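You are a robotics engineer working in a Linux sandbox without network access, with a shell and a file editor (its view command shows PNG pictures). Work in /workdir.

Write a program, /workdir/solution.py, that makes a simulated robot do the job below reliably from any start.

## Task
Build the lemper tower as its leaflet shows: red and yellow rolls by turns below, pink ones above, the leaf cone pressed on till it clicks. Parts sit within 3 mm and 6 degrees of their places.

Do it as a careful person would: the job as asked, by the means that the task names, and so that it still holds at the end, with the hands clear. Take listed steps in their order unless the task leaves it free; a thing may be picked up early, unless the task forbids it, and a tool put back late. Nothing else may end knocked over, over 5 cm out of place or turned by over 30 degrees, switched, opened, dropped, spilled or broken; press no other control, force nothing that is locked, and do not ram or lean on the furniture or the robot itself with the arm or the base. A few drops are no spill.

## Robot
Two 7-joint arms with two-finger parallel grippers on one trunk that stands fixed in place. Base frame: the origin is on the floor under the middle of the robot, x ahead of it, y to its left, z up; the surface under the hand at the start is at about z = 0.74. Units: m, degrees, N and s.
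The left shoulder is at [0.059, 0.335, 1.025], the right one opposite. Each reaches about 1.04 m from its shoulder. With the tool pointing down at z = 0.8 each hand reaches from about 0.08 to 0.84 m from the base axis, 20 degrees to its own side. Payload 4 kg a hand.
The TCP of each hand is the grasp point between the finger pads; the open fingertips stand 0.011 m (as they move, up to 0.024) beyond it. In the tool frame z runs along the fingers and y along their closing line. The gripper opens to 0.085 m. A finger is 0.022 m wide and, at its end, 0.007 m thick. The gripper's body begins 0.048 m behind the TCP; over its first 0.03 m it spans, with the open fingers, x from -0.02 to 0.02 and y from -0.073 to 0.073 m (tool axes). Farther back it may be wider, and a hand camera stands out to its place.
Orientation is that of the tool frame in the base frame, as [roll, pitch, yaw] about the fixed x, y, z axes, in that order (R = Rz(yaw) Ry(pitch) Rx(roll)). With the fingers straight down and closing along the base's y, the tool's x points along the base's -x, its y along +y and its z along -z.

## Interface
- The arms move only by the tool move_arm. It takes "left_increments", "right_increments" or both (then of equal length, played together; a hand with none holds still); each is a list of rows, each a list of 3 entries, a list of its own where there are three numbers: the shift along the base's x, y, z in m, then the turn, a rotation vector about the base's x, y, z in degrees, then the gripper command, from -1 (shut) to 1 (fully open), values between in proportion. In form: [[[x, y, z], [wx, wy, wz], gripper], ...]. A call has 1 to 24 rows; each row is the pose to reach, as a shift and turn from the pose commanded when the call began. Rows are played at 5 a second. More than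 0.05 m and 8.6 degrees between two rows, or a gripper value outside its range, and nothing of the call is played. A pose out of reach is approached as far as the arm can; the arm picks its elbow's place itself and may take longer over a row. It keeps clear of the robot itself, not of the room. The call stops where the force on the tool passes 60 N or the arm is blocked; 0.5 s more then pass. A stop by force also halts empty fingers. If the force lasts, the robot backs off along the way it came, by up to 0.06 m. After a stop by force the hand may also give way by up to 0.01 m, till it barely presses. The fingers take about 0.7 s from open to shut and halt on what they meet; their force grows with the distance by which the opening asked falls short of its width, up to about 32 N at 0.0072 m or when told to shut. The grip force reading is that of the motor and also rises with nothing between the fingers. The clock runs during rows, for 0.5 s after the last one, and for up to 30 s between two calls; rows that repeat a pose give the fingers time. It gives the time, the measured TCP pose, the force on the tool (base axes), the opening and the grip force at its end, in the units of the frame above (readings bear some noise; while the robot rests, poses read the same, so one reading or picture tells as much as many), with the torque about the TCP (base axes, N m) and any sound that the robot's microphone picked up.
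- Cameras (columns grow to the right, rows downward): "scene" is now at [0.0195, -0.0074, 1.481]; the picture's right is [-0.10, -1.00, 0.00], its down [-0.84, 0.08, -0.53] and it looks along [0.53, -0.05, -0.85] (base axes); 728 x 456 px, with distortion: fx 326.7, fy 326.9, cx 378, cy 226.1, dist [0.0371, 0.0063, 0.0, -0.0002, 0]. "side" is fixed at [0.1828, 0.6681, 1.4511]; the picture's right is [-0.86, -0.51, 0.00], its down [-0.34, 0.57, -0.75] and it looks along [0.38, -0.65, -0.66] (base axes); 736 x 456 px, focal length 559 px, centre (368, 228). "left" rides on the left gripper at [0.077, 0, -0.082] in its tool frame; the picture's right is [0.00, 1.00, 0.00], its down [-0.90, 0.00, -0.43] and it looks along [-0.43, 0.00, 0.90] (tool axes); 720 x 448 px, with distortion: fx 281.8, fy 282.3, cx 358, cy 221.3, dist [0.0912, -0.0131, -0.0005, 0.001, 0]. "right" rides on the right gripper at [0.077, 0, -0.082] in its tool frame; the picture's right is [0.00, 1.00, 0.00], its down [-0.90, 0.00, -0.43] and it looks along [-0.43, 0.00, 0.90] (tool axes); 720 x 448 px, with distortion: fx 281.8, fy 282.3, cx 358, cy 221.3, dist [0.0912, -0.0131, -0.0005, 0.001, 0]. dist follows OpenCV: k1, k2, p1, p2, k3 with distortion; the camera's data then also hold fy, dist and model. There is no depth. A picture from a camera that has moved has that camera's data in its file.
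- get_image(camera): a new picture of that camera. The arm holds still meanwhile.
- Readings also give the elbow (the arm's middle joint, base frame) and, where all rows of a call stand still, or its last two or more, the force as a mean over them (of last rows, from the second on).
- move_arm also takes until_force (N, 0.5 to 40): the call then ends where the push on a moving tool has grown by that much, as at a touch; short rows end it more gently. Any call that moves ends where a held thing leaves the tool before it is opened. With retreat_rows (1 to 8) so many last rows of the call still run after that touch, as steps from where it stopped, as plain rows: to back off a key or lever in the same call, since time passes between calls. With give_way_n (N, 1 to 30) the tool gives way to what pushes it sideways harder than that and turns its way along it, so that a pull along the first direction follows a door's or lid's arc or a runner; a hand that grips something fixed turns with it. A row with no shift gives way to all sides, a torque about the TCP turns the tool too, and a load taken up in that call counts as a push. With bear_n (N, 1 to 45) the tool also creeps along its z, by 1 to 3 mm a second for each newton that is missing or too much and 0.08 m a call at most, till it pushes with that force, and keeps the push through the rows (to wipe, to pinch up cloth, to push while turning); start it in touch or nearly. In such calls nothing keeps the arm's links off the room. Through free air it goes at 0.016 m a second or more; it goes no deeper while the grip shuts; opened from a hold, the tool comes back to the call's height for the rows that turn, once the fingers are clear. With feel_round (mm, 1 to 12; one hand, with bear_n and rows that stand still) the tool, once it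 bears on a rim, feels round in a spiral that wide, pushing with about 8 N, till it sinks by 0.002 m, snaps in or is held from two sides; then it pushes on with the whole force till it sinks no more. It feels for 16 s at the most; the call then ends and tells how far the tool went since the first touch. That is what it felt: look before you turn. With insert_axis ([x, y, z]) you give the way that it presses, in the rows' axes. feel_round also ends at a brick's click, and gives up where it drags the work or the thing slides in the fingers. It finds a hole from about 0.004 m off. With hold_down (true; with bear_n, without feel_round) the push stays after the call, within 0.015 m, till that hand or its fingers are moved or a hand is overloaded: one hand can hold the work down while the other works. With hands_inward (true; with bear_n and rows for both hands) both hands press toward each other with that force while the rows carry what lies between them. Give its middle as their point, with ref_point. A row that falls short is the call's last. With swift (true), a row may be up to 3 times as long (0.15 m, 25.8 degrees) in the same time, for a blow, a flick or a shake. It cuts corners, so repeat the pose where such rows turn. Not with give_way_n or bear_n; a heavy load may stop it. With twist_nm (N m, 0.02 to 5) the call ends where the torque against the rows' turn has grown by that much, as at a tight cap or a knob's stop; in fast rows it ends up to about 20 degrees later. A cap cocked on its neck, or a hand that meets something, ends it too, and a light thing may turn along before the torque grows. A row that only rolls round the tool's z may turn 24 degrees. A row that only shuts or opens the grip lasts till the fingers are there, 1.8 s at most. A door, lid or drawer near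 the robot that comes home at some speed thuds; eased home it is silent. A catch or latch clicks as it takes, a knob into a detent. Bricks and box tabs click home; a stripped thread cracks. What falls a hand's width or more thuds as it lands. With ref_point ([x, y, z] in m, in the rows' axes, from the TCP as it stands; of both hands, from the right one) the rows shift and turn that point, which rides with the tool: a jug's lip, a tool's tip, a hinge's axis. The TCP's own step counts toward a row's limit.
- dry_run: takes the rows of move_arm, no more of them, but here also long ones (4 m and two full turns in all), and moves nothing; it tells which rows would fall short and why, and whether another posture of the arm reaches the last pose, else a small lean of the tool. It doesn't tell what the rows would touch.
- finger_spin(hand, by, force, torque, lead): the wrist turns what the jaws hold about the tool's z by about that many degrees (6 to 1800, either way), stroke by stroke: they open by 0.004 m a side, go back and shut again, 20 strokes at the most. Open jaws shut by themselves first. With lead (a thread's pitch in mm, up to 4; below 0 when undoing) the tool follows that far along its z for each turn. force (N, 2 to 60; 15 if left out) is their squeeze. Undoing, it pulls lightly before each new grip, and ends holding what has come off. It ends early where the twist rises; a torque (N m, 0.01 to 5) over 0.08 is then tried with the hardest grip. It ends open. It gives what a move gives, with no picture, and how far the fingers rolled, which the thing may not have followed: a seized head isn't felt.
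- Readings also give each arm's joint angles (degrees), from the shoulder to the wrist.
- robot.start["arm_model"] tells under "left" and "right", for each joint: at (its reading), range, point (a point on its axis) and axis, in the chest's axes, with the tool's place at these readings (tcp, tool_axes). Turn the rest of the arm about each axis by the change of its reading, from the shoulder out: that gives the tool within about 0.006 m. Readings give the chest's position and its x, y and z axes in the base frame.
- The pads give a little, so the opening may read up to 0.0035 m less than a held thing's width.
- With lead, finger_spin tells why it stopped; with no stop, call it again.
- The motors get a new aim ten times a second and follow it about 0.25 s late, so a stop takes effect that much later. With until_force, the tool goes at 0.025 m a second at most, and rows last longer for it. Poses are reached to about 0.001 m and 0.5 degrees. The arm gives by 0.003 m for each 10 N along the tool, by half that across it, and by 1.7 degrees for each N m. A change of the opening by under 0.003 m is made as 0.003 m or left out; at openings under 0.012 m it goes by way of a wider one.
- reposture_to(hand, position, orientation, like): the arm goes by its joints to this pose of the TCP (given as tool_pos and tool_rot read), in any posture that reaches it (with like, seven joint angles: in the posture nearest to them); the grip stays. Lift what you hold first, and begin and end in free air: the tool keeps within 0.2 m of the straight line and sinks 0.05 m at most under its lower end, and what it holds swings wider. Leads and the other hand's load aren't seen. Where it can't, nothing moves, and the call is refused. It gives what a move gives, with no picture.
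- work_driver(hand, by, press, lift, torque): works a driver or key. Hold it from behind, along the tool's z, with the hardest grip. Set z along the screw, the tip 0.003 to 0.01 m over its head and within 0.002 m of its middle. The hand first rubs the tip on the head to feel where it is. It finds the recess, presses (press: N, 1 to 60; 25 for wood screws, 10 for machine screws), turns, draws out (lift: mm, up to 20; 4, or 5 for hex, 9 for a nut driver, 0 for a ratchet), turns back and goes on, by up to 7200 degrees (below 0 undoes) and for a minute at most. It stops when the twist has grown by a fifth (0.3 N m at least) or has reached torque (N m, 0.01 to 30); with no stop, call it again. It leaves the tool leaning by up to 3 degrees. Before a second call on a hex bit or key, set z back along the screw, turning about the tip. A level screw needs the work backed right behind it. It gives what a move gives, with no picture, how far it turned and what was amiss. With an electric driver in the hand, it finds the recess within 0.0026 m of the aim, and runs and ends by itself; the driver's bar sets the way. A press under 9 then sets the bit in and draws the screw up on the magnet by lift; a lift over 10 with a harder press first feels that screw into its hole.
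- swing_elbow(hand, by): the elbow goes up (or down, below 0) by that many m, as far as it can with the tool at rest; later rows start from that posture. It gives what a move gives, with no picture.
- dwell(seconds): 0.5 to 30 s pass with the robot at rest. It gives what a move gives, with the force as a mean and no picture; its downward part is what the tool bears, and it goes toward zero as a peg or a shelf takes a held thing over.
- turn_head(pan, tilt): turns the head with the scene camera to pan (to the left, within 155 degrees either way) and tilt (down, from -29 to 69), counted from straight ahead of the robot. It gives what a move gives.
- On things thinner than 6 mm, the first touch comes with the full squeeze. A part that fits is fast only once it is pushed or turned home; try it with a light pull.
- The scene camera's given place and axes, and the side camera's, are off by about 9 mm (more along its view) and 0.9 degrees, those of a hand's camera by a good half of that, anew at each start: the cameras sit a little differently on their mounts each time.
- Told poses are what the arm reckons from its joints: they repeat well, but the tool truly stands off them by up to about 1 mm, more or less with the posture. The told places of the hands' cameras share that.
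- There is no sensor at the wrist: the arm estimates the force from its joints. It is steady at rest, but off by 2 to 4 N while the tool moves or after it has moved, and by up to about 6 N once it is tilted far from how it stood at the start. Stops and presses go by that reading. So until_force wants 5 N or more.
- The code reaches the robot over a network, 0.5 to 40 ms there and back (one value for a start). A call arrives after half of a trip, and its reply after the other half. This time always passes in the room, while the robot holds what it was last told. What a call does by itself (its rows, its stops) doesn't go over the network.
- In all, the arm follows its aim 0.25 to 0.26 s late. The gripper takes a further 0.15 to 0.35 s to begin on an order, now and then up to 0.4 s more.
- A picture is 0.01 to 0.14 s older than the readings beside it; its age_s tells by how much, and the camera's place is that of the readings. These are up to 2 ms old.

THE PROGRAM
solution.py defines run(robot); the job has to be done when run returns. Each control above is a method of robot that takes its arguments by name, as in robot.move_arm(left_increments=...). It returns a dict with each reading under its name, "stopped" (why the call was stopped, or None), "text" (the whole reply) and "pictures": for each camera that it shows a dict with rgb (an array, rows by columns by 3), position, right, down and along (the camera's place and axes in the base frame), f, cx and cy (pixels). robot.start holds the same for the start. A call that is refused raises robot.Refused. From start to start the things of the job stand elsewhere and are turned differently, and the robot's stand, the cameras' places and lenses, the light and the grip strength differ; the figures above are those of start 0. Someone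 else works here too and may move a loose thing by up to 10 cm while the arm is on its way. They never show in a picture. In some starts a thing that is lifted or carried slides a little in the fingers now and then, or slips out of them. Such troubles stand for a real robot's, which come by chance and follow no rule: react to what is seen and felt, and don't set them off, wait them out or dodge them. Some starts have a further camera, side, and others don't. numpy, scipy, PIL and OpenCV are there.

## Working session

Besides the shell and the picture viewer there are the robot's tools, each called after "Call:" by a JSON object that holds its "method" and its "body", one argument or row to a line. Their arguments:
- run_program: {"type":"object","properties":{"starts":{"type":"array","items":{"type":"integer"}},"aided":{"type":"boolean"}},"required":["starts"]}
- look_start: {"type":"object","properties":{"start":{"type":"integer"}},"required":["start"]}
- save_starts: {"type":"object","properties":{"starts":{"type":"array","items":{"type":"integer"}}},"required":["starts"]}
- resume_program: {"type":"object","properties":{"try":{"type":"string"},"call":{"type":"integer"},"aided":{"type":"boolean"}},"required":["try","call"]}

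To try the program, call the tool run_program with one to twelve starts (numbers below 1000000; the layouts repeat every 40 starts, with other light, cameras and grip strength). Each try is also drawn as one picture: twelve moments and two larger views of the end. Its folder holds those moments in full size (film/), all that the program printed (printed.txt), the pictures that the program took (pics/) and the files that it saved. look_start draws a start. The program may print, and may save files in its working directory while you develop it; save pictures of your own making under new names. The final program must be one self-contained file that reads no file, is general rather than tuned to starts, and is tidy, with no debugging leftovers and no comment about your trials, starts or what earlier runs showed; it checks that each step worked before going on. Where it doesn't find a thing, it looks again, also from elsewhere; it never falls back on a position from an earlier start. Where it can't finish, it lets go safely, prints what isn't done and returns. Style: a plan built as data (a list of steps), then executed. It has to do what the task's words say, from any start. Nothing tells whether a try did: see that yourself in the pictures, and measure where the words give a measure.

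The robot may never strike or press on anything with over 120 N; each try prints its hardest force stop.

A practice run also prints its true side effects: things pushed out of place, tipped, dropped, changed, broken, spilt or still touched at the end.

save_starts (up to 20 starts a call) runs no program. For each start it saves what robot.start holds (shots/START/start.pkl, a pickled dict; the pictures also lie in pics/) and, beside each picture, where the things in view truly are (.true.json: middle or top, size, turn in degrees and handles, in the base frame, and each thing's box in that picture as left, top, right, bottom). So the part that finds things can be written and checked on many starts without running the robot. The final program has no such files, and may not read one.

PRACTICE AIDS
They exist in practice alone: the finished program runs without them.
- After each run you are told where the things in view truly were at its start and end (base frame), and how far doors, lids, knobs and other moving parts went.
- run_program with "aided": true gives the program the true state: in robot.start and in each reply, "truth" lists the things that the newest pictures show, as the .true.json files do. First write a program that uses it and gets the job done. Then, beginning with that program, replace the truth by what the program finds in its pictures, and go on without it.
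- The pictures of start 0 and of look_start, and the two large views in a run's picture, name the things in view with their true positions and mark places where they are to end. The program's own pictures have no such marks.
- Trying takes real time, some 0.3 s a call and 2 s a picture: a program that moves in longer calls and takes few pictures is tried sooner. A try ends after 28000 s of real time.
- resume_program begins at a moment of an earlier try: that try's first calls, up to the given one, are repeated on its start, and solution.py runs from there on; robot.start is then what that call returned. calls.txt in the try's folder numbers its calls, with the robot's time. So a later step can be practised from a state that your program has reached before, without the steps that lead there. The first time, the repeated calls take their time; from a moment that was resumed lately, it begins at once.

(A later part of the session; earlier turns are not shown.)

```bash
cd /workdir; ls; wc -l src/*; cat runs/007_start2/log.txt | head -150
```

```text
build.sh
main.py
pics
runs
shots
solution.py
src
start0
tools
view
  145 src/10_head.py
  132 src/20_view.py
  290 src/30_shapes.py
  104 src/40_fit.py
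  143 src/45_find.py
   90 src/47_terrain.py
  199 src/50_arm.py
  166 src/60_plan.py
  410 src/70_job.py
 1679 total
[5 p1] reposture left
[5 p1] !! a view is left out: the left hand has no way to [0.38 0.3  1.05]
[11 p4] identify base (0.5147 -0.0594 0.7470 t0.5 h1.0) 0.83
[11 p4] search base 1 views -> ['(0.5147 -0.0594 0.7470 t0.5 h1.0)']
[23 p9]   fit base 1 v5 d[-3.3 -3.3  0.2] r[0.1 0.  0.2] share 0.89 mount [-3.5  0.4 -4.6]
[33 p12] reposture right
[33 p12] !! a view is left out: the right hand has no way to [ 0.38 -0.3   1.05]
[37 p13] identify base (0.5114 -0.0627 0.7492 t0.1 h1.2) 0.89
[37 p13] search base 1 views -> ['(0.5114 -0.0627 0.7492 t0.1 h1.2)']
[49 p18]   fit base 1 v5 d[-0.2 -0.1  0.3] r[0.1 0.  0.2] share 0.89 mount [-1.5  0.6 -9.6]
[49 p18] identify upper tier (0.5170 -0.3018 0.7461 t0.2 h2.0) 0.63
[49 p18] search upper tier 18 views -> ['(0.5170 -0.3018 0.7461 t0.2 h2.0)']
[49 p18] identify red roll (0.4411 0.1190 0.7671 t0.4 h-2.4) 0.51
[49 p18] identify red roll (0.6075 0.2027 0.7637 t0.5 h131.6) 0.52
[49 p18] identify red roll (0.5378 0.3366 0.7647 t1.0 h-4.3) 0.50
[49 p18] search red roll 18 views -> ['(0.6075 0.2027 0.7637 t0.5 h131.6)', '(0.4411 0.1190 0.7671 t0.4 h-2.4)', '(0.5378 0.3366 0.7647 t1.0 h-4.3)']
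[49 p18] identify yellow roll (0.5978 -0.4679 0.7709 t86.1 h0.0) 0.20
[49 p18] identify yellow roll (0.3861 0.2083 0.7642 t2.0 h7.5) 0.53
[49 p18] identify yellow roll (0.5072 0.1195 0.7669 t1.0 h93.7) 0.57
[49 p18] identify yellow roll (0.6144 0.3291 0.7659 t0.9 h13.3) 0.56
[49 p18] search yellow roll 18 views -> ['(0.5072 0.1195 0.7669 t1.0 h93.7)', '(0.6144 0.3291 0.7659 t0.9 h13.3)', '(0.3861 0.2083 0.7642 t2.0 h7.5)']
[49 p18] identify pink roll (0.5899 0.1220 0.7657 t3.7 h92.2) 0.64
[49 p18] identify pink roll (0.5064 0.2061 0.7644 t5.6 h88.9) 0.55
[49 p18] identify pink roll (0.4002 0.3448 0.7646 t1.3 h120.2) 0.66
[49 p18] search pink roll 18 views -> ['(0.4002 0.3448 0.7646 t1.3 h120.2)', '(0.5899 0.1220 0.7657 t3.7 h92.2)', '(0.5064 0.2061 0.7644 t5.6 h88.9)']
[49 p18] identify cone (0.5957 -0.4675 0.7719 t106.5 h159.3) 0.71
[49 p18] search cone 18 views -> ['(0.5957 -0.4675 0.7719 t106.5 h159.3)']
[49 p18] identify spacer (0.4023 -0.4470 0.7774 t0.5 h2.0) 0.64
[49 p18] search spacer 18 views -> ['(0.4023 -0.4470 0.7774 t0.5 h2.0)']
[49 p18] choose == red roll left cost 3.5 w38 (0.538 0.337 0.780 lean 1 cam -94)->(0.546 0.001 0.794 lean 0 cam 61) 
[51 p18] reposture right
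[55 p19]   fit red roll 1 v1 d[0.2 1.  0.1] r[ 0.1  0.2 -0.3] share 0.81 
[55 p19] refine (0.5380 0.3376 0.7648 t0.8 h-4.6) 0.79
[57 p19]  move {'until_force': 5} [0.5375, 0.3374, 0.78] F [0.1, 1.0, 0.9] op 0.0525 0.1  
[58 p19] close op 0.0335 squeeze 2.8
[61 p20]   fit red roll 1 v1 d[ 0.6  1.2 -1.5] r[ 0.1 -0.  -0.1] share 0.68 
[61 p20]   fit base 1 v1 d[ 0.3  0.7 -1.2] r[-0.   0.  -0.2] share 0.87 
[63 p20]  move {'until_force': 5} [0.5462, 0.0006, 0.7952] F [-0.7, 1.5, -0.3] op 0.0335 2.2  
[66 p21]   fit base 1 v1 d[ 0.1 -0.3  0.1] r[ 0. -0. -0.] share 0.93 
[66 p21]   fit red roll 1 v1 d[ 0.4  0.6 -1.6] r[ 0.5  0.3 -0.2] share 0.79 
[66 p21] refine (0.5472 0.0024 0.7769 t0.7 h151.2) 0.77
[66 p21] check OK red roll d[ 0.2  0.6 -1.3] misfit 0.55
[66 p21] choose == red roll left cost 1.5 w38 (0.608 0.203 0.779 lean 0 cam 42)->(0.438 -0.064 0.793 lean 0 cam -179) 
[68 p22]   fit red roll 1 v1 d[ 0.5 -1.2  0.3] r[ 0.   0.1 -0. ] share 0.78 
[68 p22] refine (0.6080 0.2014 0.7640 t0.6 h131.6) 0.80
[70 p22]  move {'until_force': 5} [0.6079, 0.2019, 0.7794] F [-0.5, 1.6, 0.3] op 0.0525 0.1  
[71 p22] close op 0.0335 squeeze 2.9
[74 p23]   fit red roll 1 v1 d[ 1.5  0.7 -0.5] r[-0.   0.4 -0.1] share 0.73 
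[74 p23]   fit base 2 v1 d[-0.7 -0.6 -0.5] r[ 0. -0.  0.] share 0.88 
[76 p23]  move {'until_force': 5} [0.4356, -0.0657, 0.7935] F [-0.1, 1.9, 0.1] op 0.0335 2.4  
[79 p24]   fit base 2 v1 d[0.2 0.1 0.4] r[ 0. -0. -0.] share 0.89 
[79 p24]   fit red roll 1 v1 d[ 0.3  0.4 -0.5] r[-0.4  0.5  0.1] share 0.75 
[79 p24] refine (0.4375 -0.0646 0.7773 t0.4 h-88.6) 0.76
[79 p24] check OK red roll d[-0.2 -0.1 -0.6] misfit 0.26
[79 p24] choose == red roll left cost 4.0 w38 (0.441 0.119 0.787 lean 0 cam -92)->(0.549 -0.126 0.798 lean 0 cam -59) 
[81 p25]   fit red roll 1 v1 d[-0.6  2.9 -0.9] r[-0.2 -0.   0.1] share 0.79 
[81 p25] refine (0.4404 0.1219 0.7662 t0.6 h-2.3) 0.74
[83 p25]  move {'until_force': 5} [0.4404, 0.1222, 0.7978] F [-0.4, 1.1, 0.2] op 0.0484 0.1 stopped in row 5 (left hand): the force on the tool changed by as much 
[84 p25]  move {'until_force': 5} [0.4402, 0.1222, 0.7865] F [-1.0, 0.3, 0.2] op 0.0484 0.0  
[85 p25] close op 0.0341 squeeze 2.7
[88 p26]   fit red roll 1 v1 d[ 0.6  0.3 -2.6] r[0.5 0.3 0.3] share 0.66 
[88 p26]   fit base 3 v1 d[ 0.5 -0.7 -0. ] r[ 0.   0.  -0.1] share 0.84 
[90 p26]  move {'until_force': 5} [0.549, -0.1263, 0.8011] F [0.5, 1.2, 1.1] op 0.0335 2.7  
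[93 p27]   fit base 3 v1 d[0.4 0.6 0.6] r[0. 0. 0.] share 0.85 
[93 p27]   fit red roll 1 v1 d[ 1.1  0.1 -0.5] r[-0.2 -0.3 -0.1] share 0.82 
[93 p27] refine (0.5508 -0.1260 0.7777 t0.2 h30.9) 0.76
[93 p27] check OK red roll d[ 0.8 -0.1 -0.7] misfit 0.40
[93 p27] choose == yellow roll left cost 1.3 w38 (0.507 0.120 0.782 lean 1 cam 4)->(0.585 -0.062 0.794 lean 0 cam 1) 
[95 p28]   fit yellow roll 1 v1 d[ 1.9  2.3 -1.1] r[ 0.6 -1.  -0.6] share 0.80 
[95 p28] refine (0.5091 0.1218 0.7658 t0.4 h93.1) 0.66
[97 p28]  move {'until_force': 5} [0.5083, 0.1212, 0.7813] F [-0.1, 0.9, 0.2] op 0.0525 0.2  
[98 p28] close op 0.0341 squeeze 2.6
[100 p29]   fit yellow roll 1 v1 d[ 0.5  0.7 -1.4] r[ 0.   0.2 -0.1] share 0.61 
[100 p29]   fit base 4 v1 d[-0.   0.2 -0.7] r[-0.   0.  -0.1] share 0.76 
[102 p29]  move {'until_force': 5} [0.5846, -0.0618, 0.7945] F [-0.4, 2.8, -0.3] op 0.0341 2.5  
[105 p30]   fit base 4 v1 d[-0.  -0.2  0.3] r[-0.1  0.   0.1] share 0.79 
[105 p30]   fit yellow roll 1 v1 d[-0.1  0.4 -0.4] r[ 0.5 -0.1  0.3] share 0.78 
[105 p30] refine (0.5852 -0.0607 0.7775 t0.8 h91.2) 0.72
[105 p30] check OK yellow roll d[-0.1  0.8 -0.6] misfit 0.40
[105 p30] choose == yellow roll left cost 1.8 w38 (0.614 0.329 0.781 lean 1 cam -77)->(0.474 -0.000 0.794 lean 0 cam 121) 
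[107 p31]   fit yellow roll 1 v1 d[ 0.5 -0.  -0.6] r[-0.9 -0.   0.3] share 0.85 
[107 p31] refine (0.6149 0.3291 0.7653 t0.4 h13.7) 0.74
[109 p31]  move {'until_force': 5} [0.615, 0.3294, 0.7806] F [-0.7, 3.2, 1.4] op 0.0528 0.1  
[110 p31] close op 0.0341 squeeze 3.3
[113 p32]   fit yellow roll 1 v1 d[ 0.4  1.2 -2.3] r[-0.2 -0.  -0.4] share 0.82 
[113 p32]   fit base 5 v1 d[-1.1  0.6 -0.5] r[-0.   0.  -0.1] share 0.72 
[115 p32]  move {'until_force': 5} [0.4727, -0.0005, 0.7953] F [-0.4, 1.0, 0.2] op 0.0341 3.2  
[118 p33]   fit base 5 v1 d[ 0.1 -0.2  0.3] r[0.  0.  0.1] share 0.81 
[118 p33]   fit yellow roll 1 v1 d[-0.4  0.5 -0.6] r[0.4 0.4 0.2] share 0.85 
[118 p33] refine (0.4728 0.0012 0.7771 t0.5 h-148.3) 0.81
[118 p33] check OK yellow roll d[-0.2  1.  -1. ] misfit 0.55
[118 p33] choose == yellow roll left cost 1.5 w38 (0.386 0.208 0.779 lean 2 cam -82)->(0.476 -0.127 0.793 lean 0 cam -119) 
[121 p34]   fit yellow roll 1 v1 d[-0.6  1.1  0.9] r[-1.8 -0.7 -0.8] share 0.83 
[121 p34] refine (0.3854 0.2094 0.7651 t0.2 h6.7) 0.75
[123 p34]  move {'until_force': 5} [0.3849, 0.2094, 0.7805] F [-0.7, 1.1, 1.2] op 0.0528 0.0  
[124 p34] close op 0.0341 squeeze 2.6
[127 p35]   fit yellow roll 1 v1 d[ 0.   0.3 -0.9] r[-0.4  0.3  0.1] share 0.71 
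[127 p35]   fit base 6 v1 d[ 0.5 -0.4 -0.4] r[ 0.  0. -0.] share 0.77 
[129 p35]  move {'until_force': 5} [0.4764, -0.1276, 0.7949] F [-1.0, 2.1, -0.2] op 0.0341 2.8  
[132 p36]   fit base 6 v1 d[-0.2 -0.2  0.2] r[ 0. -0. -0.] share 0.77 
[132 p36]   fit yellow roll 1 v1 d[ 0.2 -0.6 -1.1] r[-0.7 -0.1 -0.6] share 0.84 
[132 p36] refine (0.4766 -0.1278 0.7777 t0.7 h-29.2) 0.80
[132 p36] check OK yellow roll d[ 0.7 -0.4 -0. ] misfit 0.31
[132 p36] choose == spacer left cost 2.7 w25 (0.398 -0.441 0.803 lean 30 cam -58)->(0.511 -0.056 0.816 lean 30 cam -89) 
[134 p37]   fit spacer 1 v1 d[-1.6  0.2  0.7] r[ 0.2 -0.1  0.1] share 0.98 
[134 p37] refine (0.4006 -0.4468 0.7780 t0.6 h2.1) 0.90
[136 p37]  move {'until_force': 5} [0.3965, -0.4413, 0.8033] F [-0.7, 3.1, 1.6] op 0.0395 0.0  
[137 p37] close op 0.0247 squeeze 24.2
[140 p38]   fit spacer 1 v1 d[ 0.7 -0.1  0.1] r[0.4 0.3 0.2] share 0.79 
[140 p38]   fit base 7 v1 d[0.2 0.  0.7] r[ 0.  0. -0.] share 0.78 
[142 p38]  move {'until_force': 8} [0.5106, -0.0561, 0.8156] F [-1.5, 2.5, 5.2] op 0.0247 24.5  
[145 p39]   fit base 7 v1 d[-0.3  0.2 -0.9] r[ 0. -0. -0.] share 0.80 
[145 p39]   fit spacer 1 v1 d[-0.   0.7  0.1] r[-0.2 -0.1  0. ] share 0.88 
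[145 p39] refine (0.5115 -0.0623 0.7902 t0.1 h91.4) 0.87
[145 p39] check OK spacer d[0.3 0.7 0.6] misfit 0.36
[145 p39] choose == upper tier left cost 2.7 w25 (0.515 -0.298 0.791 lean 20 cam -58)->(0.515 -0.063 0.863 lean 20 cam -179) 
[147 p40]   fit upper tier 1 v1 d[-0.7 -0.7  1.8] r[ 0.3  0.1 -0.8] share 0.89 
[147 p40] refine (0.5163 -0.3026 0.7479 t0.1 h1.2) 0.88
[149 p40]  move {'until_force': 5} [0.5143, -0.2991, 0.7922] F [-0.5, 1.9, 1.3] op 0.0387 0.2  
[150 p40] close op 0.0244 squeeze 24.4
[153 p41]   fit upper tier 1 v1 d[-0.1  0.8 -0.5] r[ 0.  -0.  -0.2] share 0.91 
[153 p41]   fit base 7 v1 d[0. 0. 0.] r[-0. -0. -0.] share 0.00 
[153 p41] forget base(0.5112 -0.0628 0.7478 t0.2 h1.2)
[153 p41] search base 1 views -> []
[153 p41] !! upper tier: the base is not where it was
[153 p41] Traceback (most recent call last):
  File "solution.py", line 1670, in build
    self.advance(step)
    ~~~~~~~~~~~~^^^^^^
  File "solution.py", line 1526, in advance
    self.deliver(thing, move, step if move.final else None)
    ~~~~~~~~~~~~^^^^^^^^^^^^^^^^^^^^^^^^^^^^^^^^^^^^^^^^^^^
  File "solution.py", line 1610, in deliver
    raise Trouble(f"the {step.tray} is not where it was")
<run_path>.Trouble: the base is not where it was

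During handling of the above exception, another exception occurred:

Traceback (most recent call last):
  File "solution.py", line 1736, in run
    _run0(_Rob(robot))
    ~~~~~^^^^^^^^^^^^^
  File "solution.py", line 1679, in run
    Builder(robot, make_plan()).build()
    ~~~~~~~~~~~~~~~~~~~~~~~~~~~~~~~~~^^
  File "solution.py", line 1673, in build
    self.recover()
    ~~~~~~~~~~~~^^
  File "solution.py", line 1661, in recover
    raise SystemExit
```

```bash
cd /workdir; cat src/70_job.py
```

```text
# ------------------------------------------------------------------- seeing and getting about

SURVEY = ((0.42, 0.02, -15), (0.38, 0.30, -15), (0.50, 0.50, -90), (0.62, 0.33, -180), (0.55, 0.30, -270))
SURVEY_Z = 1.05
HUB, PARKING = np.array([0.44, 0.36, 1.13]), np.array([0.36, 0.68, 1.10])
EVEN_FLOOR = np.full(GRID.shape[:2], BOARD_Z)


def upright_hand(arm, position, yaw):
    """A pose with the fingers down; position and yaw are given for the left arm and mirrored for the right."""
    return shifted(turn(Z, yaw * arm.outward) @ DOWN, np.multiply(position, (1, arm.outward, 1)))


class Workplace:
    """The arms, and what their cameras have shown of the table and the parts."""

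    def __init__(self, robot):
        self.arms = [Arm(robot, "left"), Arm(robot, "right")]
        shapes = (Base(), Tier(), Roll(RED), Roll(YELLOW), Roll(PINK), Cone(), Spacer())
        self.shapes = {shape.name: shape for shape in shapes}
        self.things, self.terrain, self.last_seen, self.held = [], None, {}, None

    def named(self, name):
        return [thing for thing in self.things if thing.shape.name == name]

    def without(self, *things):
        return [thing for thing in self.things if thing not in things]

    def riders(self, tray):
        """The things that sit on the tray, and those that sit on them."""
        return [rider for thing in self.things if thing.on is tray for rider in (thing, *self.riders(thing))]

    def forget(self, thing):
        for gone in (thing, *self.riders(thing)):
            self.last_seen[gone.shape.name] = gone.middle
            self.things = self.without(gone)

    def use(self, arm):
        """Makes this the working arm, with the other one out of its way."""
        self.arms.sort(key=lambda a: a is not arm)
        self.park(self.arms[1])

    def park(self, arm):
        parking = upright_hand(arm, PARKING, -150)
        if distance(arm.aim, parking) > 0.02:
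            self.travel(arm, parking)

    def travel(self, arm, target):
        """Takes the empty hand to the pose; by way of another posture if the arm would be strained."""
        obstacles, kinematics = Obstacles(self.terrain, self.things), arm.kinematics
        hand = hand_body(min(arm.grip, arm.opening), max(arm.grip, arm.opening))
        route = obstacles.route(arm, arm.joints, arm.aim, target, hand)
        if route is None or kinematics.strain(route.joints) > kinematics.ease(target) + 2.5:
            hubs = sorted((upright_hand(arm, HUB, yaw) for yaw in range(-270, -20, 60)), key=lambda h: swing(h, arm.aim))
            if arm.aim[2, 3] < 1.02 or arm.aim[0, 3] > 0.56:
                ways = (obstacles.route(arm, arm.joints, arm.aim, hub, hand) for hub in hubs)
                arm.go(next((way.waypoints for way in ways if way), [raised(backed(arm.aim, 0.04), 1.02)]))
            arm.reposture(hubs[2] if kinematics.ease(target) == np.inf else min(hubs, key=lambda h: swing(h, target)))
            route = obstacles.route(arm, arm.joints, arm.aim, target, hand)
        if route is None:
            raise Trouble(f"the {arm.side} hand has no way to {np.round(target[:3, 3], 2)}")
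        arm.go(route.waypoints)

    def viewpoints(self, arm, point, away, pitches):
        """Poses round the point from which the hand's camera can look at it, in the order of their yaws."""
        obstacles, poses = Obstacles(self.terrain, self.things), []
        for k, yaw in enumerate(range(-300, 1, 30)):
            for pitch in np.roll(pitches, k):
                tool = gaze_at(point, yaw * arm.outward, pitch, away)
                if arm.kinematics.ease(tool) < 4 and obstacles.gap(tool, hand_body(OPEN, OPEN)) > 0.025:
                    poses.append(tool)
                    break
        return poses

    def tour(self, arm, poses):
        """The views from those of the poses that the hand can get to."""
        self.use(arm)
        arm.grip, views = OPEN, []
        for target in sorted(poses, key=lambda p: 0) if swing(arm.aim, poses[0]) < swing(arm.aim, poses[-1]) else poses[::-1]:
            try:
                self.travel(arm, target)
                views.append(arm.look())
            except Trouble as trouble:
                print(f"a view is left out: {trouble}")
        return views

    def examine(self, point, away, count, arms=None):
        """Views of the point from so many sides, by the first arm that can take them."""
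        choices = [(arm, self.viewpoints(arm, point, away, (0, 15, -12))) for arm in arms or self.arms]
        arm, poses = max(choices, key=lambda choice: min(len(choice[1]), 6))
        if not poses:
            return []
        picks = np.linspace(0, len(poses) - 1, 2 * count + 1)[1::2] if len(poses) > 2 * count else np.linspace(0, len(poses) - 1, count)
        return self.tour(arm, [poses[k] for k in np.unique(np.rint(picks).astype(int))])

    def sweep(self, arm):
        return self.tour(arm, [upright_hand(arm, (x, y, SURVEY_Z), yaw) for x, y, yaw in SURVEY])

    def calibrate(self, arm, views):
        """Learns from the base's fences how the hand's camera sits on its mount; returns the views taken."""
        shape = self.shapes["base"]
        for view in views:
            for base in search(shape, [view], [], 1, EVEN_FLOOR):
                base.pose = pose((*base.pose[:2, 3], BOARD_Z)) @ turn(Z, wrap(heading(base.pose[:3, 0]), shape.period))
                self.things = [base]
                close = self.examine(base.pose[:3, 3] + shape.floor * Z, 0.29, 5, [arm])
                base.pose, share = fit([base], close, (0.02, 0.02, 0.001, 0.3, 0.3, 5),
                                       reaches=(14, 11, 8, 6, 4, 3, 2, 2, 1.5, 1.5), camera=arm.camera)
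                if share > 0.6 and len(close) > 2:
                    arm.calibrated = True
                    return close
                arm.camera.mount = np.eye(4)
        raise Trouble(f"the {arm.side} hand's camera has not found the base")

    def survey(self):
        """Looks the whole table over with both hands."""
        views = []
        for arm in list(self.arms):
            views += self.sweep(arm)
            if not arm.calibrated:
                self.terrain = Terrain(views)
                views += self.calibrate(arm, views[-len(SURVEY):])
        self.terrain = Terrain(views)
        self.review(views, list(self.shapes))
        self.terrain.measure(views, self.things)

    def floor(self):
        """The height at which a part may lie in each cell of the grid."""
        floor = np.where(self.terrain.area, self.terrain.support, np.nan)
        for tray in self.named("base") + self.named("upper tier"):
            floor[footprints([tray], 0)] = tray.pose[2, 3] + tray.shape.floor + 0.002
        return floor

    def review(self, views, names=()):
        """Forgets the loose things that the views show to be gone, and seeks them and the named shapes."""
        names = set(names)
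        for thing in [t for t in self.without(self.held) if t.on is None and not self.riders(t)]:
            others = self.without(thing)
            shown, worth = best_views(thing.shape, thing.pose, views, others, 3)
            if worth > 0.6 and agreement(thing.shape, thing.pose, shown, others)[0] < 0.42:
                self.forget(thing)
                names.add(thing.shape.name)
        for name, shape in self.shapes.items():
            wanted = shape.count - len(self.named(name))
            if name in names and wanted and views:
                self.things += search(shape, views, self.things, wanted, self.floor())

    def seek(self, name):
        """Looks for a missing part, first round the place where it was and then everywhere."""
        count = len(self.named(name))
        if name in self.last_seen:
            self.review(self.examine(np.r_[self.last_seen.pop(name)[:2], 0.78], 0.33, 3), [name])
        if len(self.named(name)) <= count:
            self.survey()

    def follow_tray(self, tray, views):
        """Brings the pose of a tray and of all that sits on it up to date; false if it is not there."""
        riders = self.riders(tray)
        group = [tray] + [thing for thing in riders if thing.on is tray and thing.shape.name != "spacer"]
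        lean = 0.2 if tray.shape.name == "base" else 0.6
        place, share = fit(group, views, (0.004, 0.004, 0.001, lean, lean, 3), others=self.things)
        if share < 0.45:
            return False
        change = place @ inverse(tray.pose)
        for thing in (tray, *riders):
            thing.pose = change @ thing.pose
        return True


# ---------------------------------------------------------------------------------- building

Step = namedtuple("Step", "part tray place rise")
ROLL_SQUEEZE, ENTRY = 0.0055, 0.012
MOST_OFFSET, MOST_TURN = 0.0026, 5.0


def make_plan():
    """The leaflet's steps. place is the part's pose on its tray, rise how far above that it starts down."""
    base, tier = Base(), Tier()
    pole, deck = base.post[1], base.floor + Spacer.length
    return [*(Step("red roll", "base", base.seat(k), 0.03) for k in (1, 3, 5)),
            *(Step("yellow roll", "base", base.seat(k), 0.03) for k in (0, 2, 4)),
            Step("spacer", "base", pose((base.floor + Spacer.length / 2) * Z), pole - base.floor + ENTRY),
            Step("upper tier", "base", pose(deck * Z), pole - deck + ENTRY),
            *(Step("pink roll", "upper tier", tier.seat(k), 0.03) for k in (0, 1, 2)),
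            Step("cone", "upper tier", pose(tier.post[1] * Z), pole - deck - tier.post[1] + ENTRY)]


def misfit(shape, place, goal):
    """How far a thing is from its goal, as a share of what is allowed."""
    if len(shape.twins) >= 12:
        askew = min(angle(place[:3, 2], (goal @ twin)[:3, 2]) for twin in shape.twins[:2])
    else:
        askew = min(swing(place, goal @ twin) for twin in shape.twins)
    return max(distance(place, goal) / MOST_OFFSET, askew / MOST_TURN)


class Builder(Workplace):
    """Carries out the steps of the plan."""

    def __init__(self, robot, plan):
        super().__init__(robot)
        self.plan, self.failed, self.clicked = plan, [], False

    def tray(self, step):
        return next(iter(self.named(step.tray)), None)

    def goal(self, step):
        return self.tray(step).pose @ step.place

    def done(self, step):
        return self.tray(step) is not None and any(
            thing.on is self.tray(step) and misfit(thing.shape, thing.pose, self.goal(step)) < 1
            for thing in self.named(step.part))

    def loose(self, name):
        return [thing for thing in self.named(name) if thing.on is None]

    def choose(self, things, step):
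        """The best first move for one of the things toward the step's goal, or toward a free spot."""
        choices = []
        for patient in (False, True):
            for thing in things:
                planner = Planner(self.arms, self.terrain, thing, self.without(thing))
                for move in planner.moves(self.goal(step) if step else None, patient):
                    tried = any(arm is move.arm and distance(tool, move.pick.tool) < 0.003 and swing(tool, move.pick.tool) < 5
                                for arm, tool in self.failed)
                    if not tried and planner.works(move, step.rise if move.final else 0.03):
                        choices.append((thing, move))
                        break
            if choices:
                return min(choices, key=lambda choice: choice[1].cost)
        return None

    def advance(self, step):
        """Does the next thing that brings the step nearer to being done."""
        if self.tray(step) is None:
            return self.seek(step.tray)
        if not self.loose(step.part):
            return self.seek(step.part)
        goal, shape = self.goal(step), self.shapes[step.part]
        strays = [thing for thing in self.without(*self.named("base")) if thing.on is None
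                  and Obstacles(None, [thing]).gap(goal, load_body(shape)) < 0.001]
        choice = self.choose([t for t in strays if t.shape is shape] or ([] if strays else self.loose(step.part)), step)
        if choice is None:
            centres = [thing.middle for thing in self.loose(step.part)]
            neighbours = strays or [thing for thing in self.things if thing.on is None and thing.shape.name != "base"
                                    and 0 < min(np.linalg.norm(thing.middle - c) for c in centres) < 0.07 + thing.shape.size]
            choice = self.choose(neighbours, None)
        if choice is None:
            self.failed = []
            for thing in self.loose(step.part):
                self.forget(thing)
            raise Trouble(f"there is no way to bring the {step.part} to its place")
        thing, move = choice
        if self.pick(thing, move):
            self.deliver(thing, move, step if move.final else None)

    def pick(self, thing, move):
        """Takes the thing; false if a last look shows that the move has to be planned anew."""
        arm, shape, planned = move.arm, thing.shape, thing.pose
        self.use(arm)
        arm.grip = move.grip.opening
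        self.travel(arm, backed(move.pick.tool, STANDOFF))
        views = [arm.look()]
        thing.pose, merit = refine(shape, planned, views, self.without(thing), (0.006, 0.006, 0.002, 3, 3, 10))
        if merit < SURE:
            self.forget(thing)
            self.review(views)
            self.seek(shape.name)
            return False
        known = len(self.things), list(self.things)
        self.review(views)
        target = thing.pose @ inverse(planned) @ move.pick.tool
        hand = hand_body(move.grip.width, move.grip.opening)
        if (known[1] != self.things or distance(target, move.pick.tool) > 0.008 or swing(target, move.pick.tool) > 12
                or Obstacles(self.terrain, self.without(thing)).gap(target, hand) < LEAST_GAP / 2):
            return False
        self.failed.append((arm, move.pick.tool))
        arm.go([backed(target, 0.035)])
        if not self.feel(arm, target, 5):
            raise Trouble(f"the fingers met something on their way to the {shape.name}")
        self.held = thing
        self.close(arm, move.grip, shape)
        self.failed.pop()
        return True

    def feel(self, arm, target, force):
        """Goes slowly to the pose; false if something stops the hand before it."""
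        for _ in range(4):
            before = arm.tool
            if not arm.move([target], step=0.01, until_force=force):
                return True
            if "force" not in arm.reply["stopped"]:
                raise Trouble(f"the {arm.side} arm was stopped: {arm.reply['stopped']}")
            if distance(before, arm.tool) < 0.002 or distance(arm.tool, target) < 0.004:
                break
        return distance(arm.tool, target) < 0.002

    def close(self, arm, grip, shape):
        """Grips a roll lightly, so that it keeps no dent, and anything else firmly."""
        arm.set_grip(grip.width - ROLL_SQUEEZE if shape.soft else 0.0)
        if abs(arm.opening - grip.width) > 0.008 or arm.squeeze < 1.0:
            raise Trouble(f"the fingers did not get hold of the {shape.name}")

    def in_hand(self, arm, thing, inside, view):
        """The held thing's pose in the tool frame, as the view shows it."""
        shape = thing.shape.pressed(inside[1, :3], arm.opening)
        guesses = [pose(x * X + z * Z) @ turn(Y, a) @ inside for x, z, a in
                   [(0, 0, 0), *product((-0.007, 0, 0.007), (0, 0.007), (-15, 0, 15))]]
        best = (None, 0.0)
        for guess in guesses:
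            place, share = fit([Thing(shape, arm.tool @ guess)], [view], (0.005, 0.001, 0.004, 0.7, 8, 1.5),
                               arm.tool, reaches=(10, 7, 5, 3, 2, 1.5))
            best = max(best, (inverse(arm.tool) @ place, share), key=lambda b: b[1])
            if best[1] > 0.6:
                break
        if best[1] < 0.35:
            raise Trouble(f"the {shape.name} is not seen in the hand")
        return best[0]

    def deliver(self, thing, move, step):
        """Takes the held thing to the step's place, or without a step to the move's free spot."""
        arm, grip, shape = move.arm, move.grip, thing.shape
        tray, rise = self.tray(step) if step else None, step.rise if step else 0.03
        on_tray = inverse(tray.pose) @ move.put.place if step else None
        inside, place = inverse(grip.tool), move.put.place
        for _ in range(4):
            route = Planner([arm], self.terrain, thing, self.without(thing)).carry(
                arm, arm.joints, arm.aim, place @ inverse(inside), grip, inside, rise)
            if route is None:
                raise Trouble(f"there is no way to carry the {shape.name} as it is held")
            arm.go(route.waypoints, step=0.03)
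            view = arm.look()
            inside = self.in_hand(arm, thing, inside, view)
            thing.pose = arm.tool @ inside
            if step:
                if not self.follow_tray(tray, [view]):
                    self.forget(tray)
                    self.review([view], [tray.shape.name])
                    raise Trouble(f"the {step.tray} is not where it was")
                place = tray.pose @ on_tray
            entry = shifted(place, rise * Z)
            if distance(thing.pose, entry) < 0.005 and swing(thing.pose, entry) < 6:
                break
        target = place @ inverse(inside)
        arm.go([shifted(target, rise * Z)])
        if step and not shape.soft:
            self.thread(arm, target, step)
        elif not self.feel(arm, shifted(target, (0.0005 if step else -0.002) * Z), 5) and distance(arm.tool, target) > 0.007:
            raise Trouble(f"the {shape.name} met something on its way down")
        thing.pose = arm.tool @ inside
        self.release(arm, grip)
        self.check(thing, step, [arm.look()])

    def thread(self, arm, target, step):
        """Slides the held part down the pole."""
        self.feel(arm, shifted(target, -0.002 * Z), 8)
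        if arm.tool[2, 3] - target[2, 3] > step.rise - ENTRY - 0.004:
            arm.play([arm.aim] * 2, bear_n=8, feel_round=4, insert_axis=[0, 0, -1])
            self.feel(arm, shifted(arm.aim, (target[2, 3] - arm.aim[2, 3] - 0.002) * Z), 8)
        if step.part == "cone":
            arm.play([arm.aim] * 15, bear_n=30, insert_axis=[0, 0, -1])
            self.clicked = "click" in arm.reply["text"]
        elif arm.tool[2, 3] - target[2, 3] > 0.004:
            raise Trouble(f"the {step.part} does not go down the pole")

    def release(self, arm, grip):
        arm.set_grip(grip.opening)
        self.held = None
        arm.go([backed(arm.aim, STANDOFF)], step=0.025)

    def check(self, thing, step, views):
        """Measures where a thing that was let go has come to rest; it sits on its tray if that is right."""
        for second_look in (False, True):
            if second_look:
                views = self.examine(thing.middle, 0.2, 2)
            if step:
                self.follow_tray(self.tray(step), views)
            place, merit = refine(thing.shape, thing.pose, views, self.without(thing), (0.004, 0.004, 0.002, 4, 4, 6))
            if merit > SURE and (not step or misfit(thing.shape, place, self.goal(step)) < (1 if second_look else 0.8)):
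                thing.pose, thing.on = place, self.tray(step) if step else None
                return
        thing.pose = place
        if merit < SURE:
            self.forget(thing)
        raise Trouble(f"the {thing.shape.name} does not lie where it was put")

    def recover(self):
        """After trouble, leaves the hand empty and clear."""
        arm, thing = self.arms[0], self.held
        raise SystemExit

    def build(self):
        self.survey()
        for step in self.plan:
            for _ in range(8):
                if self.done(step):
                    break
                try:
                    self.advance(step)
                except Trouble as trouble:
                    print(f"{step.part}: {trouble}")
                    self.recover()
        for arm in self.arms:
            self.park(arm)


def run(robot):
    Builder(robot, make_plan()).build()
```

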